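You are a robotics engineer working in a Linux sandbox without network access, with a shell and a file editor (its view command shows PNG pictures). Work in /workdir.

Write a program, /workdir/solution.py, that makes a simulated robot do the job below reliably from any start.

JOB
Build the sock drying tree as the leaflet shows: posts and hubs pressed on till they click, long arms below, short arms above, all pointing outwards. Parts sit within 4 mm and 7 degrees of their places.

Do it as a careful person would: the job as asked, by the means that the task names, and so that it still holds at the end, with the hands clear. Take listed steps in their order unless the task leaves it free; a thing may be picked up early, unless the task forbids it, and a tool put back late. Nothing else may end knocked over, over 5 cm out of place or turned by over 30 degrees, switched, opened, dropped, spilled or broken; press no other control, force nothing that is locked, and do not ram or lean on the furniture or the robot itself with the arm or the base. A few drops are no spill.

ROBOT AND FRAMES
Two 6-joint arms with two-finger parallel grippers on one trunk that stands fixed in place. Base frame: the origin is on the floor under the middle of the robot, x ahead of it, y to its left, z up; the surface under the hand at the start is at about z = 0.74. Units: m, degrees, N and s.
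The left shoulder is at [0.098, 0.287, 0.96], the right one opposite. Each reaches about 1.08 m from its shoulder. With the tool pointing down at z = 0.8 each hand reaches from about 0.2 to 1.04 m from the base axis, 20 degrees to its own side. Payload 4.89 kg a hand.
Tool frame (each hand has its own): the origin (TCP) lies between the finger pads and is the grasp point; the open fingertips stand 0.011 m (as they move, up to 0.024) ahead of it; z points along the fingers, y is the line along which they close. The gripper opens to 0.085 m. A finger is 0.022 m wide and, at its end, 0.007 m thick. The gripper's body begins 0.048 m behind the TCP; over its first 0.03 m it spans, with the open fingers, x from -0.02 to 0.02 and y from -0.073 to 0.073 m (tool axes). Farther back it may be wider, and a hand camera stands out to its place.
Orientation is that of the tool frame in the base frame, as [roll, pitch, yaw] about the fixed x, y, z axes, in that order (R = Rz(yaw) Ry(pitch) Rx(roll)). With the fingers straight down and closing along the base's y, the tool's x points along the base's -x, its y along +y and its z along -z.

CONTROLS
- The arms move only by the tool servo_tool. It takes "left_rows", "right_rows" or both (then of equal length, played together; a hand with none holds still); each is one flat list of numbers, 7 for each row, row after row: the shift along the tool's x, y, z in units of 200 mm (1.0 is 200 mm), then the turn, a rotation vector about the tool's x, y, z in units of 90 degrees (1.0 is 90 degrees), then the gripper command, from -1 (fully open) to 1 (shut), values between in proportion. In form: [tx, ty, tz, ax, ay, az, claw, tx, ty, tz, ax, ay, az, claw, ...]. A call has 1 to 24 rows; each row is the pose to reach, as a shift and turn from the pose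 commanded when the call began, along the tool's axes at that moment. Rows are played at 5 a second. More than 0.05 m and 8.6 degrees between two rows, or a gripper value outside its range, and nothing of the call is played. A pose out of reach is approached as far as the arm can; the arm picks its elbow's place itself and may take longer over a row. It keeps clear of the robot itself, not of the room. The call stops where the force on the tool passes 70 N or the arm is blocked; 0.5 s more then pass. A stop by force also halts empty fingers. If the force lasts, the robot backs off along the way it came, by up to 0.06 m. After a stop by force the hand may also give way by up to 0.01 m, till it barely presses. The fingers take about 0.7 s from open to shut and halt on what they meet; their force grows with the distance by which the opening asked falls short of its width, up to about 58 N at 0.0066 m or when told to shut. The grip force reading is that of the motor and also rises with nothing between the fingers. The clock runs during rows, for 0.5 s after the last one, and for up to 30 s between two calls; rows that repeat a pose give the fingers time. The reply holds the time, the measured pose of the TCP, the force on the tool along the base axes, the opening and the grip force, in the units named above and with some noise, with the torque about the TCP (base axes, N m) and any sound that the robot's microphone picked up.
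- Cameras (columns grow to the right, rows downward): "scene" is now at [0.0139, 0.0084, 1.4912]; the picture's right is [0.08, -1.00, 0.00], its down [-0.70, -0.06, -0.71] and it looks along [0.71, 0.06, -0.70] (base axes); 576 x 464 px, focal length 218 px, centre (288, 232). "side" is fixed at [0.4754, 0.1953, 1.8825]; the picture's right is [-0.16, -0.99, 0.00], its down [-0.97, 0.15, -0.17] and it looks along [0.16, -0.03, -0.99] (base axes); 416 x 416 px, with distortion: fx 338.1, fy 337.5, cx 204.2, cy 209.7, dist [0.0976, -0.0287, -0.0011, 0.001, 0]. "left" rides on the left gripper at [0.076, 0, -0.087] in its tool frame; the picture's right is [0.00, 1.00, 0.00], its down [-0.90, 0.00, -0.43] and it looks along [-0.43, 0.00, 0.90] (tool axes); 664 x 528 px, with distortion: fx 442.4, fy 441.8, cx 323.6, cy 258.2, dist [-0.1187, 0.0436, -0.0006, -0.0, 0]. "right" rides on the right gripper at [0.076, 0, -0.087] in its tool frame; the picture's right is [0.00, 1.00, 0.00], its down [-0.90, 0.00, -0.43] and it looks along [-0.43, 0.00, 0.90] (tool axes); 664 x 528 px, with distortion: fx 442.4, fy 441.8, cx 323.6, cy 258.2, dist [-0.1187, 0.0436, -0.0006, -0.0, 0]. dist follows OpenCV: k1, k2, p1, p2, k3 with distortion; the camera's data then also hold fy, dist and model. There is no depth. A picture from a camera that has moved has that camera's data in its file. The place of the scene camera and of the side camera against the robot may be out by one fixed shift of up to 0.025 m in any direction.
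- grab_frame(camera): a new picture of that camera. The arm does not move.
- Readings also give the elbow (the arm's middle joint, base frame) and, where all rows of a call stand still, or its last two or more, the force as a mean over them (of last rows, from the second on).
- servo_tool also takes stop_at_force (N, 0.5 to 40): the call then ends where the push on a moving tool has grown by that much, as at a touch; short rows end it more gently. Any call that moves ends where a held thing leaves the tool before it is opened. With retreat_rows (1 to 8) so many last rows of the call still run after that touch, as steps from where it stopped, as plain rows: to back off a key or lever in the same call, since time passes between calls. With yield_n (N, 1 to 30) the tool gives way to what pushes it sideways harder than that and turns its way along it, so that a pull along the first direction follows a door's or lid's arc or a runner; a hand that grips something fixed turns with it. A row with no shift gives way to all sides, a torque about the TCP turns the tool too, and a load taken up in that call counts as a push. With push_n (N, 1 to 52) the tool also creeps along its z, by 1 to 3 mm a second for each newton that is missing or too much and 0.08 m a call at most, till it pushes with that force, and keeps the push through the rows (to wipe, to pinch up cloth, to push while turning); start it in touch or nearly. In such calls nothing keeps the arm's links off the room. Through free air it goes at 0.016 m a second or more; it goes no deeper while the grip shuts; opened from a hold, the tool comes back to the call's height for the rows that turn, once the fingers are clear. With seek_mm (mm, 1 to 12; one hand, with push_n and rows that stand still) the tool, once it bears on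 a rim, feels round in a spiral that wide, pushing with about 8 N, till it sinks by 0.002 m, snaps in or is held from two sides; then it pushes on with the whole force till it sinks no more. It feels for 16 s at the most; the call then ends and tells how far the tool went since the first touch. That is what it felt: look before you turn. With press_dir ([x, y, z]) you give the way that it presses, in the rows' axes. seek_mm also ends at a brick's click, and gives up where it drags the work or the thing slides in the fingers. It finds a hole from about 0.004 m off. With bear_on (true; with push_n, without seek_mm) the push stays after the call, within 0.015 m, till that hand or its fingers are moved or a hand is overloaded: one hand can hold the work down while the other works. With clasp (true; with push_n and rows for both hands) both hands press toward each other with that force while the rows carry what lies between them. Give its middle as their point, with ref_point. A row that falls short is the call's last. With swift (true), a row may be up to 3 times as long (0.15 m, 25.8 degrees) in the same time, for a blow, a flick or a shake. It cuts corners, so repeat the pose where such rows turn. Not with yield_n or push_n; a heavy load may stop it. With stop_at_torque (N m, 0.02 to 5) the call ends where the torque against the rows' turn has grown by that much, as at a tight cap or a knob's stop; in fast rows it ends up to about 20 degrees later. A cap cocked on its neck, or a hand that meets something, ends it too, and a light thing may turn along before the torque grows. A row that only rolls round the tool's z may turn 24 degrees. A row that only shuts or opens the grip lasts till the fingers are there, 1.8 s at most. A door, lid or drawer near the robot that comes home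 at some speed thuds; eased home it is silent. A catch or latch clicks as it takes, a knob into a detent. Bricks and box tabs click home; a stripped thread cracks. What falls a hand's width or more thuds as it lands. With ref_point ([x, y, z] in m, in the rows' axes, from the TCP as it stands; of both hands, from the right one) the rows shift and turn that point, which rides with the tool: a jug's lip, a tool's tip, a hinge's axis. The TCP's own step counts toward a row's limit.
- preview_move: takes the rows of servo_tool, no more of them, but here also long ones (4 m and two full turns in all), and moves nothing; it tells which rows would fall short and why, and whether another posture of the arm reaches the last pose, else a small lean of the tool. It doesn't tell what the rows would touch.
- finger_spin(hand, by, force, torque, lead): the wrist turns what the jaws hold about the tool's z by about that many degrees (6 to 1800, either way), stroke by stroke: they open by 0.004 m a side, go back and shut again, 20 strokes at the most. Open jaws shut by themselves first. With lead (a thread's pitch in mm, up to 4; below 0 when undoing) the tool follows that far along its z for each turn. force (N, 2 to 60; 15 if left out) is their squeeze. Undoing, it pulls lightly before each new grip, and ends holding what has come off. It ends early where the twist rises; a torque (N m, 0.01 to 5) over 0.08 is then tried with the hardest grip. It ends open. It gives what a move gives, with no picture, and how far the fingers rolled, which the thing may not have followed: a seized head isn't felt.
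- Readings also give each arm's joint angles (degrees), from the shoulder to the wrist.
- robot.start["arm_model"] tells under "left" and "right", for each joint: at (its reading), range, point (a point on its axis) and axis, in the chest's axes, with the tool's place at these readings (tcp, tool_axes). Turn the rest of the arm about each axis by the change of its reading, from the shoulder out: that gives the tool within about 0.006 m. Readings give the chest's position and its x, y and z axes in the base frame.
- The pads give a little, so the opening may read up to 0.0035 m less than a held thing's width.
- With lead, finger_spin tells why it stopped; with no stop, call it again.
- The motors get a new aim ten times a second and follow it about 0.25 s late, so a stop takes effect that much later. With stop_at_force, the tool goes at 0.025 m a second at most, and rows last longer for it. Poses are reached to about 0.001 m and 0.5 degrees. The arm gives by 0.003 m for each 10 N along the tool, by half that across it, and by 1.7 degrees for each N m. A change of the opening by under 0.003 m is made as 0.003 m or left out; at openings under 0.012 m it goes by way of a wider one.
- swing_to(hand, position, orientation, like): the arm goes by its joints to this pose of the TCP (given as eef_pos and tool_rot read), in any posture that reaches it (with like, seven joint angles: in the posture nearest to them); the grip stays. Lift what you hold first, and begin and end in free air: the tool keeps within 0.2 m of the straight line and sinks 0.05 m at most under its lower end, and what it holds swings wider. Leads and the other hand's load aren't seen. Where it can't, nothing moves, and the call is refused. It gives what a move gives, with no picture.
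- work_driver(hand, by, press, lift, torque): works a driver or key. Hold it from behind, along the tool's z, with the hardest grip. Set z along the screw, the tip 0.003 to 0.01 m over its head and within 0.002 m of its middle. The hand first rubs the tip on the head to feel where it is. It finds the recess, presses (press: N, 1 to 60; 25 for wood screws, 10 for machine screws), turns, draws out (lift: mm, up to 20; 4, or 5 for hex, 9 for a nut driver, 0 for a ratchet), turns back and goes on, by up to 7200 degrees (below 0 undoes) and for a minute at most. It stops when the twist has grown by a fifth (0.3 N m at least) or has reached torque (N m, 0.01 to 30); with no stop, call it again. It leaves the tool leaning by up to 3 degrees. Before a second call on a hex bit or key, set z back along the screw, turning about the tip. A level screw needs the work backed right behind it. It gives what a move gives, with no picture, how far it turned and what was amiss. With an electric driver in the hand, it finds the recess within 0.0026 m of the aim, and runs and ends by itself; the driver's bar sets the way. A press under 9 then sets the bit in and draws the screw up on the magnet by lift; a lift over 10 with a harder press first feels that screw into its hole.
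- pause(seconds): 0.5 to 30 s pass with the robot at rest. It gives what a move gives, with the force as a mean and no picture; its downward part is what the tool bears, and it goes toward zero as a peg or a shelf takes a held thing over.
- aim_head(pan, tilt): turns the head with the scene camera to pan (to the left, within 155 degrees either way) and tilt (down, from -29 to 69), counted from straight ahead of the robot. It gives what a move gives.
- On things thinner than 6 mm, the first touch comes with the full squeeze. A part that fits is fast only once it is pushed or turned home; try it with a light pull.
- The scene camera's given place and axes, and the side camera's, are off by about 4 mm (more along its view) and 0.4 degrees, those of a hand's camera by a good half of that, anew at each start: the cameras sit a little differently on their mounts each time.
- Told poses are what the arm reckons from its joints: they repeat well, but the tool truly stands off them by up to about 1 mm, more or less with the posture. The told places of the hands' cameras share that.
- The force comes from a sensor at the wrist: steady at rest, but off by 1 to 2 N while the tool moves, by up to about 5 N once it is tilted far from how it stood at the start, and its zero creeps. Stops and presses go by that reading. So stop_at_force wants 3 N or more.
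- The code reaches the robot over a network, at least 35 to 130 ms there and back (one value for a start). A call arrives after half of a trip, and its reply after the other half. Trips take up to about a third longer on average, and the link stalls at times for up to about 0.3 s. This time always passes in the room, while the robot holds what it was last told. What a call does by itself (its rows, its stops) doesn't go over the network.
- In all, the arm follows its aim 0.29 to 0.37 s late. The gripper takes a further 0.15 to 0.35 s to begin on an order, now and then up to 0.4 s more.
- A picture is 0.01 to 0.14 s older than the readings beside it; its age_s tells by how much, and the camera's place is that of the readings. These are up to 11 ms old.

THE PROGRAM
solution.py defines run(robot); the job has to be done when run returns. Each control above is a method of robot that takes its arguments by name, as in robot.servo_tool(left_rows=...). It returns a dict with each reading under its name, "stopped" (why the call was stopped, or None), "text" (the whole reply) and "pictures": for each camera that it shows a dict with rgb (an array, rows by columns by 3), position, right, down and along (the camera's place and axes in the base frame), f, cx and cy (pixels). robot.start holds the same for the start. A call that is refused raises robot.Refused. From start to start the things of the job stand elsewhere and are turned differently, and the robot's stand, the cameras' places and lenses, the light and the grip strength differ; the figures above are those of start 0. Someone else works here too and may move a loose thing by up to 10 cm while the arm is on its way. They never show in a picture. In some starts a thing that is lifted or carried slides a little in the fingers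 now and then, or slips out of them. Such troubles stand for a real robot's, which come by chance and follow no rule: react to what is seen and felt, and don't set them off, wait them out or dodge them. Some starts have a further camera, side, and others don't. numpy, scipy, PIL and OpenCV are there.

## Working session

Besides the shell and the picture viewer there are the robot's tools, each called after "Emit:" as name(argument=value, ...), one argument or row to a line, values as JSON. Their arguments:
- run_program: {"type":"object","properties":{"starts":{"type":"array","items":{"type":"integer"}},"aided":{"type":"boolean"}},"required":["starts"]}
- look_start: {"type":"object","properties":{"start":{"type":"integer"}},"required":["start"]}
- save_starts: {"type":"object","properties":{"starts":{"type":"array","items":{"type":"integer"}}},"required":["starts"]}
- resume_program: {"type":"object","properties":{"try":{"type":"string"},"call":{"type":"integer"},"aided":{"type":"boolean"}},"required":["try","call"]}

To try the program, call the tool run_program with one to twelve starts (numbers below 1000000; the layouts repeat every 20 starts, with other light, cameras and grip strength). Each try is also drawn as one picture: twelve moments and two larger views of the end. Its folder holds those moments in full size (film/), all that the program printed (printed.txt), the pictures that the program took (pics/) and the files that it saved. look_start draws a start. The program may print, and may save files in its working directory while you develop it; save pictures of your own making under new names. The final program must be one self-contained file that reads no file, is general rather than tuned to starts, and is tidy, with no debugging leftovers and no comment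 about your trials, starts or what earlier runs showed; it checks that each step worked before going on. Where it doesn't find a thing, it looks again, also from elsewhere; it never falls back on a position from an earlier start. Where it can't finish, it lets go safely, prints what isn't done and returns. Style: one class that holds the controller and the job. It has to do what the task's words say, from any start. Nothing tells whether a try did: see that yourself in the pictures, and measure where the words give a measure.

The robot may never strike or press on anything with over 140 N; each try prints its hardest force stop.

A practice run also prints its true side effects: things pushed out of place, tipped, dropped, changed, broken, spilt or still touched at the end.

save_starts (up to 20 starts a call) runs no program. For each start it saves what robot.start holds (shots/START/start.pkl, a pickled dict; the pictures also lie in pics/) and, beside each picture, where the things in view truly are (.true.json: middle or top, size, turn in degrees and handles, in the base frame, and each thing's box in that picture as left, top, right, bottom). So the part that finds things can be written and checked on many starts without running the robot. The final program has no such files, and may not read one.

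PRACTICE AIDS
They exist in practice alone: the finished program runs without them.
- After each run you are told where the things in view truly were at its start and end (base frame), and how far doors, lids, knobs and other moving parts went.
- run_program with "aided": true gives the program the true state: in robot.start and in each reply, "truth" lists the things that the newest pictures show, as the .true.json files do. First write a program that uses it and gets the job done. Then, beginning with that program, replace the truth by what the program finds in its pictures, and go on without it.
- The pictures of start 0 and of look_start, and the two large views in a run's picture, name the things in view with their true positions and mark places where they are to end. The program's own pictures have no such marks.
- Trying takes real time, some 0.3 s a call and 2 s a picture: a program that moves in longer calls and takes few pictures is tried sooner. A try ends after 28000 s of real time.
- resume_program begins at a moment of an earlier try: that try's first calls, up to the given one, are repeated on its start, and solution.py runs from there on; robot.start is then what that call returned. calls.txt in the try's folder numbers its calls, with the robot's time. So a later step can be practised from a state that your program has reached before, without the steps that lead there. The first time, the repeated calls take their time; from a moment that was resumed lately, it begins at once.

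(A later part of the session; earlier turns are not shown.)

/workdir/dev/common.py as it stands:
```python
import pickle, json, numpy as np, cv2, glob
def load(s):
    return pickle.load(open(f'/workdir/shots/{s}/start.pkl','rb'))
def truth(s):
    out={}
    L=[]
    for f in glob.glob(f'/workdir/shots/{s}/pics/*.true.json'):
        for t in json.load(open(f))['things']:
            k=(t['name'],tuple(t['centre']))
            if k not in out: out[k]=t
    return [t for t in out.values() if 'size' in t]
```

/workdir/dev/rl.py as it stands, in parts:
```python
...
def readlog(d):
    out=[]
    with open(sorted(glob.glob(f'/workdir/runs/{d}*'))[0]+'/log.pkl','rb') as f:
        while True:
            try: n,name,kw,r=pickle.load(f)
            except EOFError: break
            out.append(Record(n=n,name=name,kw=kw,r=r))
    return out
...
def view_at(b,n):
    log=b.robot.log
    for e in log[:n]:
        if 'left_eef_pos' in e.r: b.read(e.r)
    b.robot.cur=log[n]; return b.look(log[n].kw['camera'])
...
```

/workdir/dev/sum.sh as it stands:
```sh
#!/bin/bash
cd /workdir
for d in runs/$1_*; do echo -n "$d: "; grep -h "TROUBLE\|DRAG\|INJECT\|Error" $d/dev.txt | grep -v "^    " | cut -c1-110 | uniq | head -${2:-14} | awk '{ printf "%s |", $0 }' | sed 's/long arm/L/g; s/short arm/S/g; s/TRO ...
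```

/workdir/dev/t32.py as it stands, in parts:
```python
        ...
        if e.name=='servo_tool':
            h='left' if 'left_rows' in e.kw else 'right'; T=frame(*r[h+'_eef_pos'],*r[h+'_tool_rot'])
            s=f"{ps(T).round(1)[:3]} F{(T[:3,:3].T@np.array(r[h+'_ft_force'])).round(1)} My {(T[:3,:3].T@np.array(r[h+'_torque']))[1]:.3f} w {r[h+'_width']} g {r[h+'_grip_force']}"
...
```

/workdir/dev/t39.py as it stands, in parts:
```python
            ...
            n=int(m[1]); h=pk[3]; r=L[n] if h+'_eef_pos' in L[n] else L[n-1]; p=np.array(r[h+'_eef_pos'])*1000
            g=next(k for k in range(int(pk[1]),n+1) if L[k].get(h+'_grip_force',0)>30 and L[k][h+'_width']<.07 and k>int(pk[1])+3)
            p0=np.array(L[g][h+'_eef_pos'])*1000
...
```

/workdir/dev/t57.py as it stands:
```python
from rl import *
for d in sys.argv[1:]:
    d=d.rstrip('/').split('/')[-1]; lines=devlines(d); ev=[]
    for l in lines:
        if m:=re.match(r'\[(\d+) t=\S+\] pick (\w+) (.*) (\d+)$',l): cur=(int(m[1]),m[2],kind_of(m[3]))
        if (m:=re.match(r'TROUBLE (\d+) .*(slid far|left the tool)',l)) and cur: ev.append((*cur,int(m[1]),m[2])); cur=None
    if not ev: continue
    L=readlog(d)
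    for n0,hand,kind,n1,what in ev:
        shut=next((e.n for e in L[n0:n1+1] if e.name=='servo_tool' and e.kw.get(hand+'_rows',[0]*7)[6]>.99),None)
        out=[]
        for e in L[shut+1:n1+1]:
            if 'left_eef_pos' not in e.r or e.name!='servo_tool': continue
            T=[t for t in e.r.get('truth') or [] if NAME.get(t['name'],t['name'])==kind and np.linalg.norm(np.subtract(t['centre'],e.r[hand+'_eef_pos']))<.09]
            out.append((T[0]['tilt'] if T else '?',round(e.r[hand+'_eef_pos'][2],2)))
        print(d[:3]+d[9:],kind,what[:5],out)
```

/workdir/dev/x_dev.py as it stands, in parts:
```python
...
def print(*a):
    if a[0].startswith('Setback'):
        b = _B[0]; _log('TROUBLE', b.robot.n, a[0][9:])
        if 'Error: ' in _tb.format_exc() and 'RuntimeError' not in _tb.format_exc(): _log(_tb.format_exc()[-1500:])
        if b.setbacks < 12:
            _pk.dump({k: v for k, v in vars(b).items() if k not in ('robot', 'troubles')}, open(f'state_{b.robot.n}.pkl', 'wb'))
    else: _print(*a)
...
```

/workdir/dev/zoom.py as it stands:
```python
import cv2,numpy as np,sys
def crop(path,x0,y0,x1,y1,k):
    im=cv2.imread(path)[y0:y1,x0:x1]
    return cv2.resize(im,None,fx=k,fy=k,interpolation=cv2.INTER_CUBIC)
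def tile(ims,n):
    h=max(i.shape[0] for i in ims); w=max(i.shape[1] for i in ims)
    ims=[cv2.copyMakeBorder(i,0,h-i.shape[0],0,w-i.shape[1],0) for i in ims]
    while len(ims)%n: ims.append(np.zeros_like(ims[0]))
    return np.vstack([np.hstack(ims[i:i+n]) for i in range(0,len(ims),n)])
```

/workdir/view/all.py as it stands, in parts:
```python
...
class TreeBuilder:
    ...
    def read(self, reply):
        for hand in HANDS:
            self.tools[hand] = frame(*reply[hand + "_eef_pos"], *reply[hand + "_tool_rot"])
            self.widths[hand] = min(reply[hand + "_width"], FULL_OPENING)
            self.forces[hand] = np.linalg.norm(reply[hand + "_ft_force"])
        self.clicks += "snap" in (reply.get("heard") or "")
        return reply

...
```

Emit:
run_program(
  starts=[157,160,162,165,166,167,168,169,172,173,175,178],
  aided=true,
)

```text
start 157: the program ran to its end; ended at 1180 s after 567 calls; force stops 0; side effects: none; picture: runs/026_start157/film.png
truly, at the start (base frame, m): round foot middle [0.699, 0.073, 0.761], turned -5.0 degrees; long arm middle [0.61, 0.254, 0.757], turned 14.0 degrees; long arm middle [0.634, 0.359, 0.757], turned -4.0 degrees; long arm middle [0.804, 0.228, 0.757], turned 7.0 degrees; long arm middle [0.663, 0.53, 0.757], turned 4.0 degrees; short arm middle [0.594, -0.07, 0.757], turned 11.0 degrees; short arm middle [0.564, -0.199, 0.757], turned 27.0 degrees; short arm middle [0.588, -0.365, 0.757], turned 123.0 degrees; short arm middle [0.759, -0.3, 0.757], turned 9.0 degrees; thick post middle [0.788, 0.388, 0.79], turned -67.0 degrees; middle hub middle [0.882, 0.096, 0.763], turned 51.0 degrees; thin post middle [0.813, 0.329, 0.79], turned -112.0 degrees; knob hub middle [0.742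, -0.167, 0.766], turned -135.0 degrees
truly, at the end (base frame, m): round foot middle [0.716, 0.0, 0.761], turned 45.0 degrees; long arm middle [0.791, -0.073, 0.865], turned -44.0 degrees; long arm middle [0.79, 0.074, 0.865], turned 46.0 degrees; long arm middle [0.642, 0.073, 0.865], turned 136.0 degrees; long arm middle [0.643, -0.075, 0.865], turned -134.0 degrees; short arm middle [0.637, -0.001, 0.974], turned -179.0 degrees; short arm middle [0.717, -0.08, 0.974], turned -89.0 degrees; short arm middle [0.716, 0.079, 0.974], turned 91.0 degrees; short arm middle [0.796, 0.0, 0.974], turned 1.0 degrees; thick post middle [0.716, 0.0, 0.812], turned 136.0 degrees; middle hub middle [0.716, 0.0, 0.867], turned 46.0 degrees; thin post middle [0.716, 0.0, 0.92], turned 46.0 degrees; knob hub middle [0.716, 0.0, 0.978], turned -44.0 degrees; brown carton back bottom flap middle [0.51, -0.691, 0.865], turned to 0.1 degrees (shut 90.0, open 0.0); brown carton back wall middle [0.601, -0.691, 0.865], turned to 90.0 degrees (shut 90.0, open 0.0); brown carton right bottom flap middle [0.513, -0.83, 0.893], turned to 1.1 degrees (shut 90.0, open 0.0)
truly, parts that move: brown carton back bottom flap turns from 90 (shut) to 0 (open) degrees: 0.1 at the start, 0.1 to 0.1 on the way, 0.1 at the end; brown carton back wall turns from 90 (shut) to 0 (open) degrees: 90 at the start, 90 to 90 on the way, 90 at the end; brown carton right bottom flap turns from 90 (shut) to 0 (open) degrees: 1.1 at the start, 1.1 to 1.1 on the way, 1.1 at the end; brown carton back top flap turns from 90 (shut) to 0 (open) degrees: 0.2 at the start, 0.2 to 0.2 on the way, 0.2 at the end; brown carton left bottom flap turns from 90 (shut) to 0 (open) degrees: 1.2 at the start, 1.2 to 1.2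 on the way, 1.2 at the end
The sock drying tree is built.
real 1287 sim 1179.6 setbacks 8

start 160: the program ran to its end; ended at 1131 s after 528 calls; force stops 0; side effects: none; picture: runs/026_start160/film.png
truly, at the start (base frame, m): round foot middle [0.752, 0.089, 0.761], turned 3.0 degrees; long arm middle [0.707, 0.323, 0.757], turned -2.0 degrees; long arm middle [0.594, 0.128, 0.757], turned -69.0 degrees; long arm middle [0.61, 0.479, 0.757], turned 84.0 degrees; long arm middle [0.818, 0.51, 0.757], turned -44.0 degrees; short arm middle [0.726, -0.175, 0.757], turned -81.0 degrees; short arm middle [0.89, -0.141, 0.757], turned -59.0 degrees; short arm middle [0.634, -0.233, 0.757], turned 109.0 degrees; short arm middle [0.802, -0.418, 0.757], turned -8.0 degrees; thick post middle [0.923, 0.295, 0.79], turned -122.0 degrees; middle hub middle [0.895, -0.005, 0.763], turned -176.0 degrees; thin post middle [0.888, 0.241, 0.79], turned -167.0 degrees; knob hub middle [0.879, -0.3, 0.766], turned -56.0 degrees; post holder middle [0.906, 0.268, 0.752], turned -122.0 degrees
truly, at the end (base frame, m): round foot middle [0.741, 0.025, 0.761], turned 0.0 degrees; long arm middle [0.636, 0.024, 0.865], turned -180.0 degrees; long arm middle [0.74, 0.129, 0.865], turned 90.0 degrees; long arm middle [0.845, 0.026, 0.865], turned 0.0 degrees; long arm middle [0.742, -0.079, 0.865], turned -90.0 degrees; short arm middle [0.797, 0.081, 0.974], turned 45.0 degrees; short arm middle [0.685, -0.032, 0.974], turned -135.0 degrees; short arm middle [0.684, 0.081, 0.974], turned 135.0 degrees; short arm middle [0.797, -0.031, 0.974], turned -45.0 degrees; thick post middle [0.741, 0.025, 0.812], turned 0.0 degrees; middle hub middle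 [0.741, 0.025, 0.867], turned 90.0 degrees; thin post middle [0.741, 0.025, 0.92], turned 1.0 degrees; knob hub middle [0.741, 0.025, 0.978], turned -90.0 degrees; brown carton back bottom flap middle [0.56, -0.691, 0.865], turned to 0.1 degrees (shut 90.0, open 0.0); brown carton back wall middle [0.651, -0.691, 0.865], turned to 90.0 degrees (shut 90.0, open 0.0); brown carton right bottom flap middle [0.563, -0.83, 0.893], turned to 1.1 degrees (shut 90.0, open 0.0)
truly, parts that move: brown carton back bottom flap turns from 90 (shut) to 0 (open) degrees: 0.1 at the start, 0.1 to 0.1 on the way, 0.1 at the end; brown carton back wall turns from 90 (shut) to 0 (open) degrees: 90 at the start, 90 to 90 on the way, 90 at the end; brown carton back top flap turns from 90 (shut) to 0 (open) degrees: 0.2 at the start, 0.2 to 0.2 on the way, 0.2 at the end; brown carton left bottom flap turns from 90 (shut) to 0 (open) degrees: 1.2 at the start, 1.2 to 1.2 on the way, 1.2 at the end; brown carton left top flap turns from 90 (shut) to 0 (open) degrees: 0.7 at the start, 0.7 to 0.7 on the way, 0.7 at the end; brown carton left wall turns from 90 (shut) to 0 (open) degrees: 90 at the start, 90 to 90 on the way, 90 at the end; brown carton right bottom flap turns from 90 (shut) to 0 (open) degrees: 1.1 at the start, 1.1 to 1.1 on the way, 1.1 at the end
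The sock drying tree is built.
real 1296 sim 1131.2 setbacks 5

start 162: the program ran to its end; ended at 880 s after 421 calls; force stops 0; side effects: none; picture: runs/026_start162/film.png
truly, at the start (base frame, m): round foot middle [0.726, -0.083, 0.761], turned -104.0 degrees; long arm middle [0.599, 0.454, 0.757], turned 31.0 degrees; long arm middle [0.757, 0.081, 0.757], turned -19.0 degrees; long arm middle [0.49, 0.263, 0.757], turned -23.0 degrees; long arm middle [0.546, 0.138, 0.757], turned 28.0 degrees; short arm middle [0.448, -0.352, 0.757], turned 44.0 degrees; short arm middle [0.472, -0.21, 0.757], turned 123.0 degrees; short arm middle [0.715, -0.272, 0.757], turned 140.0 degrees; short arm middle [0.481, -0.448, 0.757], turned -172.0 degrees; thick post middle [0.729, 0.262, 0.79], turned -111.0 degrees; middle hub middle [0.561, -0.078, 0.763], turned 1.0 degrees; thin post middle [0.706, 0.202, 0.79], turned -156.0 degrees; knob hub middle [0.711, -0.439, 0.766], turned -139.0 degrees; post holder middle [0.717, 0.232, 0.752], turned -111.0 degrees; leaflet middle [0.961, -0.005, 0.873], turned -90.0 degrees
truly, at the end (base frame, m): round foot middle [0.616, -0.05, 0.761], turned 180.0 degrees; long arm middle [0.617, 0.054, 0.865], turned 89.0 degrees; long arm middle [0.721, -0.051, 0.865], turned -1.0 degrees; long arm middle [0.615, -0.155, 0.865], turned -91.0 degrees; long arm middle [0.512, -0.049, 0.865], turned 179.0 degrees; short arm middle [0.559, -0.106, 0.974], turned -136.0 degrees; short arm middle [0.672, -0.107, 0.974], turned -46.0 degrees; short arm middle [0.673, 0.005, 0.974], turned 44.0 degrees; short arm middle [0.561, 0.007, 0.974], turned 134.0 degrees; thick post middle [0.616, -0.05,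 0.812], turned 0.0 degrees; middle hub middle [0.616, -0.05, 0.867], turned -1.0 degrees; thin post middle [0.616, -0.05, 0.92], turned -1.0 degrees; knob hub middle [0.616, -0.05, 0.978], turned 179.0 degrees; brown carton back bottom flap middle [0.41, -0.791, 0.865], turned to 0.1 degrees (shut 90.0, open 0.0); brown carton back wall middle [0.501, -0.791, 0.865], turned to 90.0 degrees (shut 90.0, open 0.0); brown carton back top flap middle [0.592, -0.791, 0.865], turned to 0.2 degrees (shut 90.0, open 0.0)
truly, parts that move: brown carton back top flap turns from 90 (shut) to 0 (open) degrees: 0.2 at the start, 0.2 to 0.2 on the way, 0.2 at the end; brown carton back wall turns from 90 (shut) to 0 (open) degrees: 90 at the start, 90 to 90 on the way, 90 at the end; brown carton left top flap turns from 90 (shut) to 0 (open) degrees: 0.7 at the start, 0.7 to 0.7 on the way, 0.7 at the end; brown carton back bottom flap turns from 90 (shut) to 0 (open) degrees: 0.1 at the start, 0.1 to 0.1 on the way, 0.1 at the end
The sock drying tree is built.
real 1031 sim 879.9 setbacks 1

start 165: the program ran to its end; ended at 945 s after 423 calls; force stops 0; side effects: none; picture: runs/026_start165/film.png
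truly, at the start (base frame, m): round foot middle [0.754, 0.056, 0.761], turned -80.0 degrees; long arm middle [0.93, 0.075, 0.757], turned -75.0 degrees; long arm middle [0.766, 0.23, 0.757], turned -5.0 degrees; long arm middle [0.689, 0.341, 0.757], turned 6.0 degrees; long arm middle [0.674, 0.437, 0.757], turned 166.0 degrees; short arm middle [0.877, -0.105, 0.757], turned -14.0 degrees; short arm middle [0.604, 0.11, 0.757], turned 96.0 degrees; short arm middle [0.673, -0.087, 0.757], turned -176.0 degrees; short arm middle [0.757, -0.249, 0.757], turned -116.0 degrees; thick post middle [0.918, 0.347, 0.79], turned -83.0 degrees; middle hub middle [0.584, -0.24, 0.763], turned 0.0 degrees; thin post middle [0.925, 0.284, 0.79], turned -128.0 degrees; knob hub middle [0.819, -0.438, 0.766], turned 62.0 degrees
truly, at the end (base frame, m): round foot middle [0.716, 0.05, 0.761], turned -45.0 degrees; long arm middle [0.79, 0.123, 0.865], turned 45.0 degrees; long arm middle [0.642, 0.124, 0.865], turned 135.0 degrees; long arm middle [0.789, -0.024, 0.865], turned -45.0 degrees; long arm middle [0.642, -0.024, 0.865], turned -135.0 degrees; short arm middle [0.636, 0.05, 0.974], turned 180.0 degrees; short arm middle [0.716, 0.129, 0.974], turned 90.0 degrees; short arm middle [0.795, 0.049, 0.974], turned 0.0 degrees; short arm middle [0.716, -0.03, 0.974], turned -90.0 degrees; thick post middle [0.716, 0.05, 0.812], turned 45.0 degrees; middle hub middle [0.716, 0.05, 0.867], turned -45.0 degrees; thin post middle [0.716, 0.05, 0.92], turned 45.0 degrees; knob hub middle [0.716, 0.05, 0.978], turned 135.0 degrees; brown carton back bottom flap middle [0.56, -0.691, 0.865], turned to 0.1 degrees (shut 90.0, open 0.0); brown carton back wall middle [0.651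, -0.691, 0.865], turned to 90.0 degrees (shut 90.0, open 0.0); brown carton right bottom flap middle [0.563, -0.83, 0.893], turned to 1.1 degrees (shut 90.0, open 0.0)
truly, parts that move: brown carton back bottom flap turns from 90 (shut) to 0 (open) degrees: 0.1 at the start, 0.1 to 0.1 on the way, 0.1 at the end; brown carton back wall turns from 90 (shut) to 0 (open) degrees: 90 at the start, 90 to 90 on the way, 90 at the end; brown carton back top flap turns from 90 (shut) to 0 (open) degrees: 0.2 at the start, 0.2 to 0.2 on the way, 0.2 at the end; brown carton left bottom flap turns from 90 (shut) to 0 (open) degrees: 1.2 at the start, 1.2 to 1.2 on the way, 1.2 at the end; brown carton right bottom flap turns from 90 (shut) to 0 (open) degrees: 1.1 at the start, 1.1 to 1.1 on the way, 1.1 at the end
The sock drying tree is built.
real 1117 sim 944.6 setbacks 0

start 166: the program ran to its end; ended at 928 s after 436 calls; force stops 0; side effects: none; picture: runs/026_start166/film.png
truly, at the start (base frame, m): round foot middle [0.781, -0.164, 0.761], turned -85.0 degrees; long arm middle [0.643, 0.082, 0.757], turned 62.0 degrees; long arm middle [0.667, 0.236, 0.757], turned 179.0 degrees; long arm middle [0.801, 0.076, 0.757], turned -31.0 degrees; long arm middle [0.625, 0.401, 0.757], turned 37.0 degrees; short arm middle [0.609, -0.092, 0.757], turned 171.0 degrees; short arm middle [0.706, -0.433, 0.757], turned 71.0 degrees; short arm middle [0.643, -0.559, 0.757], turned -23.0 degrees; short arm middle [0.929, -0.548, 0.757], turned 8.0 degrees; thick post middle [0.845, 0.295, 0.79], turned -83.0 degrees; middle hub middle [0.81, -0.486, 0.763], turned 30.0 degrees; thin post middle [0.853, 0.231, 0.79], turned -128.0 degrees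; knob hub middle [0.61, -0.292, 0.766], turned 104.0 degrees
truly, at the end (base frame, m): round foot middle [0.742, -0.075, 0.761], turned -60.0 degrees; long arm middle [0.833, -0.024, 0.865], turned 29.0 degrees; long arm middle [0.651, -0.126, 0.865], turned -151.0 degrees; long arm middle [0.793, -0.166, 0.865], turned -61.0 degrees; long arm middle [0.691, 0.016, 0.865], turned 119.0 degrees; short arm middle [0.721, -0.152, 0.974], turned -105.0 degrees; short arm middle [0.762, 0.002, 0.974], turned 75.0 degrees; short arm middle [0.818, -0.096, 0.974], turned -15.0 degrees; short arm middle [0.665, -0.054, 0.974], turned 165.0 degrees; thick post middle [0.742, -0.075, 0.812], turned 30.0 degrees; middle hub middle [0.742, -0.075, 0.867], turned 29.0 degrees; thin post middle [0.742, -0.075, 0.92], turned 29.0 degrees; knob hub middle [0.742, -0.075, 0.978], turned 120.0 degrees; brown carton back bottom flap middle [0.56, -0.841, 0.865], turned to 0.1 degrees (shut 90.0, open 0.0)
truly, parts that move: brown carton back bottom flap turns from 90 (shut) to 0 (open) degrees: 0.1 at the start, 0.1 to 0.1 on the way, 0.1 at the end; brown carton back top flap turns from 90 (shut) to 0 (open) degrees: 0.2 at the start, 0.2 to 0.2 on the way, 0.2 at the end; brown carton left top flap turns from 90 (shut) to 0 (open) degrees: 0.7 at the start, 0.7 to 0.7 on the way, 0.7 at the end; brown carton back wall turns from 90 (shut) to 0 (open) degrees: 90 at the start, 90 to 90 on the way, 90 at the end; brown carton left bottom flap turns from 90 (shut) to 0 (open) degrees: 1.2 at the start, 1.2 to 1.2 on the way, 1.2 at the end; brown carton left wall turns from 90 (shut) to 0 (open) degrees: 90 at the start, 90 to 90 on the way, 90 at the end
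The sock drying tree is built.
real 1103 sim 928.0 setbacks 1

start 167: the program ran to its end; ended at 857 s after 402 calls; force stops 0; side effects: none; picture: runs/026_start167/film.png
truly, at the start (base frame, m): round foot middle [0.673, 0.132, 0.761], turned 74.0 degrees; long arm middle [0.539, 0.278, 0.757], turned -8.0 degrees; long arm middle [0.545, 0.331, 0.757], turned 2.0 degrees; long arm middle [0.571, 0.378, 0.757], turned -4.0 degrees; long arm middle [0.637, 0.53, 0.757], turned -178.0 degrees; short arm middle [0.735, -0.055, 0.757], turned 161.0 degrees; short arm middle [0.829, -0.208, 0.757], turned -46.0 degrees; short arm middle [0.549, -0.178, 0.757], turned 56.0 degrees; short arm middle [0.541, -0.418, 0.757], turned 4.0 degrees; thick post middle [0.708, 0.377, 0.79], turned -79.0 degrees; middle hub middle [0.563, -0.045, 0.763], turned -81.0 degrees; thin post middle [0.72, 0.314, 0.79], turned -124.0 degrees; knob hub middle [0.717, -0.345, 0.766], turned 4.0 degrees; post holder middle [0.714, 0.345, 0.752], turned -79.0 degrees; leaflet middle [0.957, 0.168, 0.873], turned -103.0 degrees
truly, at the end (base frame, m): round foot middle [0.616, 0.125, 0.761], turned 165.0 degrees; long arm middle [0.643, 0.225, 0.865], turned 75.0 degrees; long arm middle [0.515, 0.152, 0.865], turned 165.0 degrees; long arm middle [0.589, 0.024, 0.865], turned -105.0 degrees; long arm middle [0.717, 0.097, 0.865], turned -15.0 degrees; short arm middle [0.654, 0.055, 0.974], turned -61.0 degrees; short arm middle [0.686, 0.163, 0.974], turned 29.0 degrees; short arm middle [0.547, 0.086, 0.974], turned -151.0 degrees; short arm middle [0.578, 0.194, 0.974], turned 119.0 degrees; thick post middle [0.616, 0.125, 0.812], turned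 75.0 degrees; middle hub middle [0.616, 0.125, 0.867], turned -15.0 degrees; thin post middle [0.616, 0.125, 0.92], turned 76.0 degrees; knob hub middle [0.616, 0.125, 0.978], turned 74.0 degrees; brown carton back bottom flap middle [0.46, -0.691, 0.865], turned to 0.1 degrees (shut 90.0, open 0.0); brown carton back wall middle [0.551, -0.691, 0.865], turned to 90.0 degrees (shut 90.0, open 0.0); brown carton back top flap middle [0.642, -0.691, 0.865], turned to 0.2 degrees (shut 90.0, open 0.0)
truly, parts that move: brown carton back bottom flap turns from 90 (shut) to 0 (open) degrees: 0.1 at the start, 0.1 to 0.1 on the way, 0.1 at the end; brown carton back wall turns from 90 (shut) to 0 (open) degrees: 90 at the start, 90 to 90 on the way, 90 at the end; brown carton back top flap turns from 90 (shut) to 0 (open) degrees: 0.2 at the start, 0.2 to 0.2 on the way, 0.2 at the end; brown carton left bottom flap turns from 90 (shut) to 0 (open) degrees: 1.2 at the start, 1.2 to 1.2 on the way, 1.2 at the end
The sock drying tree is built.
real 1077 sim 857.2 setbacks 1

start 168: the program ran to its end; ended at 1164 s after 548 calls; force stops 0; side effects: none; picture: runs/026_start168/film.png
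truly, at the start (base frame, m): round foot middle [0.803, 0.013, 0.761], turned -57.0 degrees; long arm middle [0.742, 0.179, 0.757], turned 14.0 degrees; long arm middle [0.683, 0.258, 0.757], turned 0.0 degrees; long arm middle [0.678, 0.326, 0.757], turned -5.0 degrees; long arm middle [0.692, 0.46, 0.757], turned -151.0 degrees; short arm middle [0.616, -0.247, 0.757], turned -112.0 degrees; short arm middle [0.668, -0.393, 0.757], turned 1.0 degrees; short arm middle [0.701, -0.505, 0.757], turned 87.0 degrees; short arm middle [0.899, -0.548, 0.757], turned -82.0 degrees; thick post middle [0.924, 0.242, 0.79], turned -106.0 degrees; middle hub middle [0.751, -0.324, 0.763], turned -1.0 degrees; thin post middle [0.906, 0.18, 0.79], turned -151.0 degrees; knob hub middle [0.811, -0.195, 0.766], turned -92.0 degrees; post holder middle [0.915, 0.211, 0.752], turned -106.0 degrees; leaflet middle [1.073, -0.157, 0.873], turned -89.0 degrees
truly, at the end (base frame, m): round foot middle [0.742, -0.047, 0.761], turned -30.0 degrees; long arm middle [0.832, -0.1, 0.865], turned -31.0 degrees; long arm middle [0.652, 0.007, 0.865], turned 149.0 degrees; long arm middle [0.689, -0.136, 0.865], turned -121.0 degrees; long arm middle [0.795, 0.043, 0.865], turned 59.0 degrees; short arm middle [0.723, 0.031, 0.974], turned 104.0 degrees; short arm middle [0.761, -0.124, 0.974], turned -76.0 degrees; short arm middle [0.819, -0.028, 0.974], turned 14.0 degrees; short arm middle [0.665, -0.066, 0.974], turned -166.0 degrees; thick post middle [0.742, -0.047, 0.812], turned 59.0 degrees; middle hub middle [0.742, -0.047, 0.867], turned 59.0 degrees; thin post middle [0.742, -0.046, 0.92], turned 59.0 degrees; knob hub middle [0.742, -0.046, 0.978], turned -31.0 degrees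; brown carton back bottom flap middle [0.56, -0.791, 0.865], turned to 0.1 degrees (shut 90.0, open 0.0)
truly, parts that move: brown carton back bottom flap turns from 90 (shut) to 0 (open) degrees: 0.1 at the start, 0.1 to 0.1 on the way, 0.1 at the end; brown carton back wall turns from 90 (shut) to 0 (open) degrees: 90 at the start, 90 to 90 on the way, 90 at the end; brown carton left top flap turns from 90 (shut) to 0 (open) degrees: 0.7 at the start, 0.7 to 0.7 on the way, 0.7 at the end; brown carton back top flap turns from 90 (shut) to 0 (open) degrees: 0.2 at the start, 0.2 to 0.2 on the way, 0.2 at the end; brown carton left wall turns from 90 (shut) to 0 (open) degrees: 90 at the start, 90 to 90 on the way, 90 at the end; brown carton left bottom flap turns from 90 (shut) to 0 (open) degrees: 1.2 at the start, 1.2 to 1.2 on the way, 1.2 at the end
The sock drying tree is built.
real 1304 sim 1164.2 setbacks 3

start 169: the program ran to its end; ended at 875 s after 414 calls; force stops 0; side effects: none; picture: runs/026_start169/film.png
truly, at the start (base frame, m): round foot middle [0.623, -0.091, 0.761], turned 81.0 degrees; long arm middle [0.596, 0.059, 0.757], turned 176.0 degrees; long arm middle [0.476, -0.02, 0.757], turned 85.0 degrees; long arm middle [0.666, 0.34, 0.757], turned 25.0 degrees; long arm middle [0.448, 0.245, 0.757], turned -66.0 degrees; short arm middle [0.476, -0.49, 0.757], turned -17.0 degrees; short arm middle [0.693, -0.585, 0.757], turned -80.0 degrees; short arm middle [0.491, -0.255, 0.757], turned -15.0 degrees; short arm middle [0.585, -0.373, 0.757], turned -117.0 degrees; thick post middle [0.669, 0.185, 0.79], turned -64.0 degrees; middle hub middle [0.701, -0.311, 0.763], turned 126.0 degrees; thin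 post middle [0.696, 0.127, 0.79], turned -109.0 degrees; knob hub middle [0.876, -0.286, 0.766], turned -42.0 degrees; post holder middle [0.683, 0.156, 0.752], turned -64.0 degrees; leaflet middle [0.902, 0.022, 0.873], turned -91.0 degrees
truly, at the end (base frame, m): round foot middle [0.567, -0.076, 0.761], turned 120.0 degrees; long arm middle [0.658, -0.023, 0.865], turned 30.0 degrees; long arm middle [0.62, -0.166, 0.865], turned -60.0 degrees; long arm middle [0.515, 0.015, 0.865], turned 120.0 degrees; long arm middle [0.477, -0.128, 0.865], turned -150.0 degrees; short arm middle [0.587, 0.001, 0.974], turned 76.0 degrees; short arm middle [0.644, -0.095, 0.974], turned -14.0 degrees; short arm middle [0.49, -0.056, 0.974], turned 166.0 degrees; short arm middle [0.548, -0.153, 0.974], turned -104.0 degrees; thick post middle [0.567, -0.076, 0.812], turned 30.0 degrees; middle hub middle [0.567, -0.076, 0.867], turned 120.0 degrees; thin post middle [0.567, -0.076, 0.92], turned 30.0 degrees; knob hub middle [0.567, -0.076, 0.978], turned 31.0 degrees; brown carton back bottom flap middle [0.41, -0.841, 0.865], turned to 0.1 degrees (shut 90.0, open 0.0); brown carton back wall middle [0.501, -0.84, 0.865], turned to 90.0 degrees (shut 90.0, open 0.0)
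truly, parts that move: brown carton back bottom flap turns from 90 (shut) to 0 (open) degrees: 0.1 at the start, 0.1 to 0.1 on the way, 0.1 at the end; brown carton back wall turns from 90 (shut) to 0 (open) degrees: 90 at the start, 90 to 90 on the way, 90 at the end; brown carton left top flap turns from 90 (shut) to 0 (open) degrees: 0.7 at the start, 0.7 to 0.7 on the way, 0.7 at the end; brown carton left wall turns from 90 (shut) to 0 (open) degrees: 90 at the start, 90 to 90 on the way, 90 at the end
The sock drying tree is built.
real 999 sim 874.6 setbacks 1

start 172: the program ran to its end; ended at 1000 s after 467 calls; force stops 0; side effects: none; picture: runs/026_start172/film.png
truly, at the start (base frame, m): round foot middle [0.788, 0.167, 0.761], turned 24.0 degrees; long arm middle [0.657, 0.369, 0.757], turned 1.0 degrees; long arm middle [0.607, 0.232, 0.757], turned 116.0 degrees; long arm middle [0.728, 0.628, 0.757], turned 172.0 degrees; long arm middle [0.677, 0.518, 0.757], turned 163.0 degrees; short arm middle [0.771, -0.206, 0.757], turned -64.0 degrees; short arm middle [0.671, -0.072, 0.757], turned 7.0 degrees; short arm middle [0.682, -0.189, 0.757], turned 68.0 degrees; short arm middle [0.738, -0.308, 0.757], turned -8.0 degrees; thick post middle [0.814, 0.448, 0.79], turned -92.0 degrees; middle hub middle [0.923, -0.046, 0.763], turned 8.0 degrees; thin post middle [0.812, 0.385, 0.79], turned -137.0 degrees; knob hub middle [0.977, -0.143, 0.766], turned 99.0 degrees; post holder middle [0.813, 0.416, 0.752], turned -92.0 degrees
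truly, at the end (base frame, m): round foot middle [0.741, 0.05, 0.761], turned 0.0 degrees; long arm middle [0.743, 0.154, 0.865], turned 89.0 degrees; long arm middle [0.846, 0.049, 0.865], turned -1.0 degrees; long arm middle [0.74, -0.055, 0.865], turned -91.0 degrees; long arm middle [0.637, 0.051, 0.865], turned 179.0 degrees; short arm middle [0.798, 0.105, 0.974], turned 44.0 degrees; short arm middle [0.797, -0.007, 0.974], turned -46.0 degrees; short arm middle [0.685, -0.006, 0.974], turned -136.0 degrees; short arm middle [0.686, 0.107, 0.974], turned 134.0 degrees; thick post middle [0.741, 0.05, 0.812], turned -1.0 degrees; middle hub middle [0.741, 0.05, 0.867], turned -91.0 degrees; thin post middle [0.741, 0.05, 0.92], turned -1.0 degrees; knob hub middle [0.742, 0.05, 0.978], turned 89.0 degrees; brown carton back bottom flap middle [0.56, -0.641, 0.865], turned to 0.1 degrees (shut 90.0, open 0.0); brown carton back wall middle [0.651, -0.641, 0.865], turned to 90.0 degrees (shut 90.0, open 0.0); brown carton right bottom flap middle [0.563, -0.78, 0.893], turned to 1.1 degrees (shut 90.0, open 0.0)
truly, parts that move: brown carton back bottom flap turns from 90 (shut) to 0 (open) degrees: 0.1 at the start, 0.1 to 0.1 on the way, 0.1 at the end; brown carton back wall turns from 90 (shut) to 0 (open) degrees: 90 at the start, 90 to 90 on the way, 90 at the end; brown carton back top flap turns from 90 (shut) to 0 (open) degrees: 0.2 at the start, 0.2 to 0.2 on the way, 0.2 at the end; brown carton left bottom flap turns from 90 (shut) to 0 (open) degrees: 1.2 at the start, 1.2 to 1.2 on the way, 1.2 at the end; brown carton left top flap turns from 90 (shut) to 0 (open) degrees: 0.7 at the start, 0.7 to 0.7 on the way, 0.7 at the end; brown carton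 right bottom flap turns from 90 (shut) to 0 (open) degrees: 1.1 at the start, 1.1 to 1.1 on the way, 1.1 at the end
The sock drying tree is built.
real 1141 sim 1000.2 setbacks 1

start 173: the program ran to its end; ended at 895 s after 425 calls; force stops 0; side effects: none; picture: runs/026_start173/film.png
truly, at the start (base frame, m): round foot middle [0.823, 0.215, 0.761], turned 86.0 degrees; long arm middle [0.619, 0.297, 0.757], turned -17.0 degrees; long arm middle [0.726, 0.369, 0.757], turned 174.0 degrees; long arm middle [0.62, 0.476, 0.757], turned -10.0 degrees; long arm middle [0.75, 0.423, 0.757], turned 0.0 degrees; short arm middle [0.627, 0.004, 0.757], turned 77.0 degrees; short arm middle [0.825, 0.067, 0.757], turned 25.0 degrees; short arm middle [0.596, -0.128, 0.757], turned 163.0 degrees; short arm middle [0.743, -0.3, 0.757], turned -139.0 degrees; thick post middle [0.921, 0.431, 0.79], turned -105.0 degrees; middle hub middle [0.862, -0.045, 0.763], turned 3.0 degrees; thin post middle [0.905, 0.369, 0.79], turned -150.0 degrees; knob hub middle [0.935, -0.376, 0.766], turned 106.0 degrees; post holder middle [0.913, 0.4, 0.752], turned -105.0 degrees
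truly, at the end (base frame, m): round foot middle [0.742, 0.05, 0.761], turned 90.0 degrees; long arm middle [0.74, -0.055, 0.865], turned -91.0 degrees; long arm middle [0.637, 0.051, 0.865], turned 179.0 degrees; long arm middle [0.743, 0.154, 0.865], turned 89.0 degrees; long arm middle [0.846, 0.049, 0.865], turned -1.0 degrees; short arm middle [0.799, 0.105, 0.974], turned 44.0 degrees; short arm middle [0.797, -0.007, 0.974], turned -46.0 degrees; short arm middle [0.687, 0.107, 0.974], turned 134.0 degrees; short arm middle [0.684, -0.005, 0.974], turned -136.0 degrees; thick post middle [0.742, 0.05, 0.812], turned 0.0 degrees; middle hub middle [0.742, 0.05, 0.867], turned -91.0 degrees; thin post middle [0.742, 0.05, 0.92], turned -1.0 degrees; knob hub middle [0.742, 0.05, 0.978], turned 179.0 degrees; brown carton back bottom flap middle [0.56, -0.641, 0.865], turned to 0.1 degrees (shut 90.0, open 0.0); brown carton back wall middle [0.651, -0.641, 0.865], turned to 90.0 degrees (shut 90.0, open 0.0); brown carton right bottom flap middle [0.563, -0.78, 0.893], turned to 1.1 degrees (shut 90.0, open 0.0)
truly, parts that move: brown carton back bottom flap turns from 90 (shut) to 0 (open) degrees: 0.1 at the start, 0.1 to 0.1 on the way, 0.1 at the end; brown carton back wall turns from 90 (shut) to 0 (open) degrees: 90 at the start, 90 to 90 on the way, 90 at the end; brown carton right bottom flap turns from 90 (shut) to 0 (open) degrees: 1.1 at the start, 1.1 to 1.1 on the way, 1.1 at the end; brown carton back top flap turns from 90 (shut) to 0 (open) degrees: 0.2 at the start, 0.2 to 0.2 on the way, 0.2 at the end; brown carton left bottom flap turns from 90 (shut) to 0 (open) degrees: 1.2 at the start, 1.2 to 1.2 on the way, 1.2 at the end; brown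 carton left top flap turns from 90 (shut) to 0 (open) degrees: 0.7 at the start, 0.7 to 0.7 on the way, 0.7 at the end
The sock drying tree is built.
real 1083 sim 895.4 setbacks 0

start 175: the program ran to its end; ended at 938 s after 432 calls; force stops 0; side effects: none; picture: runs/026_start175/film.png
truly, at the start (base frame, m): round foot middle [0.755, 0.05, 0.761], turned -90.0 degrees; long arm middle [0.62, 0.229, 0.757], turned 12.0 degrees; long arm middle [0.882, 0.52, 0.757], turned 49.0 degrees; long arm middle [0.656, 0.364, 0.757], turned 29.0 degrees; long arm middle [0.646, 0.503, 0.757], turned -138.0 degrees; short arm middle [0.588, 0.056, 0.757], turned 75.0 degrees; short arm middle [0.653, -0.107, 0.757], turned -142.0 degrees; short arm middle [0.726, -0.441, 0.757], turned 67.0 degrees; short arm middle [0.803, -0.098, 0.757], turned 3.0 degrees; thick post middle [0.806, 0.31, 0.79], turned -108.0 degrees; middle hub middle [0.889, 0.013, 0.763], turned -16.0 degrees; thin post middle [0.786, 0.249, 0.79], turned -153.0 degrees; knob hub middle [0.71, -0.232, 0.766], turned -124.0 degrees; post holder middle [0.796, 0.279, 0.752], turned -108.0 degrees
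truly, at the end (base frame, m): round foot middle [0.74, -0.076, 0.761], turned -150.0 degrees; long arm middle [0.792, -0.166, 0.865], turned -60.0 degrees; long arm middle [0.688, 0.015, 0.865], turned 120.0 degrees; long arm middle [0.831, -0.024, 0.865], turned 30.0 degrees; long arm middle [0.649, -0.127, 0.865], turned -150.0 degrees; short arm middle [0.664, -0.054, 0.974], turned 165.0 degrees; short arm middle [0.817, -0.096, 0.974], turned -15.0 degrees; short arm middle [0.761, 0.001, 0.974], turned 75.0 degrees; short arm middle [0.72, -0.152, 0.974], turned -105.0 degrees; thick post middle [0.74, -0.076, 0.812], turned 30.0 degrees; middle hub middle [0.74, -0.076, 0.867], turned -60.0 degrees; thin post middle [0.74, -0.076, 0.92], turned 30.0 degrees; knob hub middle [0.74, -0.076, 0.978], turned -60.0 degrees; brown carton back bottom flap middle [0.56, -0.691, 0.865], turned to 0.1 degrees (shut 90.0, open 0.0); brown carton back wall middle [0.651, -0.691, 0.865], turned to 90.0 degrees (shut 90.0, open 0.0); brown carton right bottom flap middle [0.563, -0.83, 0.893], turned to 1.1 degrees (shut 90.0, open 0.0)
truly, parts that move: brown carton back bottom flap turns from 90 (shut) to 0 (open) degrees: 0.1 at the start, 0.1 to 0.1 on the way, 0.1 at the end; brown carton back wall turns from 90 (shut) to 0 (open) degrees: 90 at the start, 90 to 90 on the way, 90 at the end; brown carton right bottom flap turns from 90 (shut) to 0 (open) degrees: 1.1 at the start, 1.1 to 1.1 on the way, 1.1 at the end; brown carton back top flap turns from 90 (shut) to 0 (open) degrees: 0.2 at the start, 0.2 to 0.2 on the way, 0.2 at the end; brown carton left bottom flap turns from 90 (shut) to 0 (open) degrees: 1.2 at the start, 1.2 to 1.2 on the way, 1.2 at the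 end; brown carton left wall turns from 90 (shut) to 0 (open) degrees: 90 at the start, 90 to 90 on the way, 90 at the end
The sock drying tree is built.
real 1075 sim 938.0 setbacks 1

start 178: the program ran to its end; ended at 1082 s after 518 calls; force stops 0; side effects: none; picture: runs/026_start178/film.png
truly, at the start (base frame, m): round foot middle [0.688, -0.028, 0.761], turned -177.0 degrees; long arm middle [0.602, 0.288, 0.757], turned -15.0 degrees; long arm middle [0.532, 0.123, 0.757], turned 70.0 degrees; long arm middle [0.601, 0.364, 0.757], turned -7.0 degrees; long arm middle [0.514, 0.498, 0.757], turned 174.0 degrees; short arm middle [0.476, -0.055, 0.757], turned -54.0 degrees; short arm middle [0.647, -0.325, 0.757], turned -110.0 degrees; short arm middle [0.519, -0.25, 0.757], turned -28.0 degrees; short arm middle [0.462, -0.154, 0.757], turned 11.0 degrees; thick post middle [0.786, 0.341, 0.79], turned -113.0 degrees; middle hub middle [0.757, -0.443, 0.763], turned -163.0 degrees; thin post middle [0.761, 0.282, 0.79], turned -158.0 degrees; knob hub middle [0.484, -0.42, 0.766], turned -133.0 degrees; post holder middle [0.773, 0.311, 0.752], turned -113.0 degrees
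truly, at the end (base frame, m): round foot middle [0.591, 0.0, 0.761], turned 180.0 degrees; long arm middle [0.487, 0.0, 0.865], turned 180.0 degrees; long arm middle [0.592, 0.104, 0.865], turned 90.0 degrees; long arm middle [0.696, -0.001, 0.865], turned 0.0 degrees; long arm middle [0.591, -0.105, 0.865], turned -90.0 degrees; short arm middle [0.648, 0.056, 0.974], turned 45.0 degrees; short arm middle [0.535, -0.057, 0.974], turned -135.0 degrees; short arm middle [0.647, -0.057, 0.974], turned -45.0 degrees; short arm middle [0.535, 0.056, 0.974], turned 135.0 degrees; thick post middle [0.591, 0.0, 0.812], turned 0.0 degrees; middle hub middle [0.591, 0.0, 0.867], turned 180.0 degrees; thin post middle [0.591, 0.0, 0.92], turned 0.0 degrees; knob hub middle [0.591, 0.0, 0.978], turned 180.0 degrees; brown carton back bottom flap middle [0.41, -0.691, 0.865], turned to 0.1 degrees (shut 90.0, open 0.0); brown carton back wall middle [0.501, -0.691, 0.865], turned to 90.0 degrees (shut 90.0, open 0.0); brown carton back top flap middle [0.592, -0.691, 0.865], turned to 0.2 degrees (shut 90.0, open 0.0)
truly, parts that move: brown carton back bottom flap turns from 90 (shut) to 0 (open) degrees: 0.1 at the start, 0.1 to 0.1 on the way, 0.1 at the end; brown carton back wall turns from 90 (shut) to 0 (open) degrees: 90 at the start, 90 to 90 on the way, 90 at the end; brown carton back top flap turns from 90 (shut) to 0 (open) degrees: 0.2 at the start, 0.2 to 0.2 on the way, 0.2 at the end; brown carton left bottom flap turns from 90 (shut) to 0 (open) degrees: 1.2 at the start, 1.2 to 1.2 on the way, 1.2 at the end
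The sock drying tree is built.
real 1290 sim 1081.9 setbacks 5
```

```bash
cd /workdir/dev; cp -r src src_bak8; ./sum.sh 026 30; python t57.py ../runs/026_* | cut -c1-150; grep -H "load " ../runs/026*/dev.txt | grep "sc False" | cut -c9-90
```

```text
runs/026_start157: T 109 left hand  held thing left tool. |T 230 fingers did not close on L. |T 246 fingers did not close on L. |T 259 fingers did not close on L. |T 273 fingers did not close on L. |T 286 fingers did not close on L. |T 459 S has slid far in fingers. |T 479 S has slid far in fingers. |
runs/026_start160: T 256 left hand  held thing left tool. |T 276 left hand  held thing left tool. |T 402 S has slid far in fingers. |T 424 right hand  held thing left tool. |T 487 S has slid far in fingers. |
runs/026_start162: T 356 right hand  held thing left tool. |
runs/026_start165: 
runs/026_start166: T 81 S NW. |
runs/026_start167: T 200 L NW. |
runs/026_start168: T 53 left hand  held thing left tool. |T 423 left hand  held thing left tool. |T 449 left hand  held thing left tool. |
runs/026_start169: T 63 L NW. |
runs/026_start172: T 336 right hand  held thing left tool. |
runs/026_start173: 
runs/026_start175: T 68 S NW. |
runs/026_start178: T 211 L has slid far in fingers. |T 222 L NW. |T 361 left hand  held thing left tool. |T 409 S has slid far in fingers. |T 467 S NW. |
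026157 thick post left  [(0, 0.89), (0, 0.89), ('?', 0.89)]
026157 short arm slid  [(36, 0.83)]
026157 short arm slid  [(19, 0.84)]
026160 long arm left  [('?', 0.83)]
026160 long arm left  [(0, 0.84), ('?', 0.92)]
026160 short arm slid  [(27, 0.83)]
026160 short arm left  [(0, 0.83), ('?', 0.93)]
026160 short arm slid  [(41, 0.83)]
026162 short arm left  [(0, 0.83)]
026168 short arm left  [(0, 0.84), ('?', 0.87)]
026168 short arm left  [(0, 0.84), (0, 0.89), ('?', 1.09)]
026168 short arm left  [(107, 0.83), (107, 0.87), (141, 0.87), (141, 0.87), ('?', 0.87)]
026172 knob hub left  [(0, 0.83)]
026178 long arm slid  [(27, 0.84)]
026178 short arm left  [(0, 0.83), ('?', 0.97)]
026178 short arm slid  [(0, 0.83), (41, 0.89), (41, 1.08), (44, 1.03)]
026_start160/dev.txt:  [407] load short arm 3 [-0.0, -0.0, 0.0, -0.0, 0.0, 0.0] sc
```

```bash
cd /workdir/dev; awk '/\[2[12][0-9] t=.*pick/{f=1} f{print} /\[3[01][0-9] t=.*pick/{if(f)exit}' ../runs/026_start157/dev.txt | cut -c1-130 | head -60; python - <<'E'
from rl import *
L=readlog('026_start157')
for e in L[222:232]+L[243:247]:
    r=e.r
    if 'left_eef_pos' in r:
        h='left' if 'left_rows' in e.kw else 'right'
        print(e.n,h,len(e.kw.get(h+'_rows',[]))//7,r[h+'_eef_pos'],np.round(r[h+'_tool_rot']),r[h+'_ft_force'],r[h+'_width'],r[h+'_grip_force'],e.kw[h+'_rows'][-1],[(t['centre'],t['yaw'],t['tilt']) for t in r.get('truth') or [] if t['name']=='long arm' and np.linalg.norm(np.subtract(t['centre'],r[h+'_eef_pos']))<.09])
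E
```

```text
[222 t=476.1] pick left long arm 2 0
  [225] sight long arm 2 [528.7, 234.1, 740.0, 0.0, 0.0, 13.6] sc 0.96 f 0.99 v 1.00
  [227] sight long arm 2 [529.1, 234.5, 740.0, 0.0, 0.0, 13.6] sc 0.96 f 1.00 v 0.93
TROUBLE 230 the fingers did not close on the long arm.
  [236] identify long arm 2 [526.1, 147.1, 740.0, 0.0, 0.0, 16.2] sc 0 f 0
spot long arm 2 ('left', np.int64(11), [561.5, 181.5, 740.0, 0.0, 0.0, 45.0], np.float64(1.74))
[236 t=501.7] pick left long arm 2 11
  [241] sight long arm 2 [526.3, 147.3, 740.0, 0.0, 0.0, 16.2] sc 0.96 f 0.97 v 1.00
  [243] sight long arm 2 [526.1, 147.5, 740.0, 0.0, 0.0, 16.2] sc 0.96 f 0.95 v 1.00
TROUBLE 246 the fingers did not close on the long arm.
  [252] identify long arm 2 [525.7, 147.7, 740.0, 0.0, 0.0, 16.2] sc 0 f 0
spot long arm 2 ('left', np.int64(11), [561.5, 181.5, 740.0, 0.0, 0.0, 45.0], np.float64(1.74))
[252 t=541.6] pick left long arm 2 11
  [254] sight long arm 2 [526.1, 147.7, 740.0, 0.0, 0.0, 16.1] sc 0.96 f 0.96 v 1.00
  [256] sight long arm 2 [526.2, 147.7, 740.0, 0.0, 0.0, 16.1] sc 0.96 f 0.95 v 1.00
TROUBLE 259 the fingers did not close on the long arm.
  [265] identify long arm 2 [525.4, 148.5, 740.0, 0.0, 0.0, 16.0] sc 0 f 0
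spot long arm 2 ('left', np.int64(8), [537.2, 240.0, 740.0, 0.0, 0.0, 0.0], np.float64(1.89))
[265 t=569.1] pick left long arm 2 8
  [268] sight long arm 2 [525.8, 148.1, 740.0, 0.0, 0.0, 16.0] sc 0.96 f 0.86 v 1.00
  [270] sight long arm 2 [525.6, 148.2, 740.0, 0.0, 0.0, 15.9] sc 0.95 f 0.91 v 1.00
TROUBLE 273 the fingers did not close on the long arm.
  [279] identify long arm 2 [525.8, 147.7, 740.0, 0.0, 0.0, 16.1] sc 0 f 0
spot long arm 2 ('left', np.int64(8), [537.2, 240.0, 740.0, 0.0, 0.0, 0.0], np.float64(1.94))
[279 t=598.9] pick left long arm 2 8
  [281] sight long arm 2 [525.8, 147.8, 740.0, 0.0, 0.0, 16.1] sc 0.95 f 0.93 v 1.00
  [283] sight long arm 2 [525.9, 147.7, 740.0, 0.0, 0.0, 16.1] sc 0.95 f 0.90 v 1.00
TROUBLE 286 the fingers did not close on the long arm.
  [292] identify long arm 2 [525.7, 147.2, 740.0, 0.0, 0.0, 16.2] sc 0 f 0
spot long arm 2 ('left', np.int64(1), [497.2, 200.0, 740.0, 0.0, 0.0, 0.0], np.float64(2.37))
[292 t=624.4] pick left long arm 2 1
  [294] sight long arm 2 [525.3, 147.7, 740.0, 0.0, 0.0, 16.0] sc 0.95 f 0.95 v 1.00
  [296] sight long arm 2 [525.7, 147.4, 740.0, 0.0, 0.0, 16.1] sc 0.95 f 0.88 v 1.00
  [301] load long arm 2 [0.0, -0.0, 0.1, -0.1, -0.1, -0.2] sc True f 0
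  [303] load long arm 2 [-0.0, 0.0, 0.1, 0.1, 0.1, 0.1] sc True f 0
  [306 t=654.5] stopped=stopped in row 9 (left hand): the force on the tool changed by as much as was asked; the commanded pose no
  [309] sight long arm 2 [496.9, 199.5, 740.0, 0.0, 0.0, 0.2] sc 0.95 f 0.89 v 1.00
[309 t=657.5] pick left long arm 2 0
223 left 14 [0.6181, 0.1379, 0.9601] [-180.   -0. -105.] [0.9, -0.8, 0.2] 0.0343 0.0 0.19999999999999996 []
224 left 18 [0.5591, 0.2388, 0.8497] [-180.   -0. -167.] [-0.4, -0.8, 0.9] 0.0343 0.0 0.19999999999999996 []
226 left 4 [0.5601, 0.242, 0.8148] [-180.   -0. -167.] [-0.2, -0.4, 1.1] 0.0343 0.0 0.19999999999999996 [([0.61, 0.254, 0.757], 14.0, 0)]
228 left 3 [0.5601, 0.2418, 0.8055] [-180.   -0. -166.] [-0.5, -0.5, 0.7] 0.0343 0.0 0.19999999999999996 []
229 left 8 [0.56, 0.2419, 0.7749] [-180.   -0. -166.] [-0.3, -0.7, 1.2] 0.0343 0.0 0.19999999999999996 [([0.606, 0.17, 0.757], 16.0, 0)]
230 left 2 [0.56, 0.2418, 0.775] [ 180.    0. -166.] [-0.5, 0.0, 0.5] 0.0 31.1 1.0 [([0.606, 0.17, 0.757], 16.0, 0)]
231 left 2 [0.56, 0.2418, 0.775] [ 180.    0. -166.] [-0.7, -0.3, 0.7] 0.022 0.1 0.48235294117647065 [([0.606, 0.17, 0.757], 16.0, 0)]
244 left 3 [0.6251, 0.1765, 0.8022] [180.  25.  16.] [0.5, -0.1, -0.8] 0.0341 0.0 0.19999999999999996 [([0.606, 0.17, 0.757], 16.0, 0)]
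245 left 8 [0.6125, 0.1726, 0.7751] [180.  25.  16.] [0.4, -0.1, 0.1] 0.0341 0.1 0.19999999999999996 [([0.606, 0.17, 0.757], 16.0, 0)]
246 left 2 [0.6126, 0.1726, 0.775] [180.  25.  16.] [-0.4, 0.4, -0.6] 0.02 43.3 1.0 [([0.606, 0.171, 0.757], 16.0, 0)]
```

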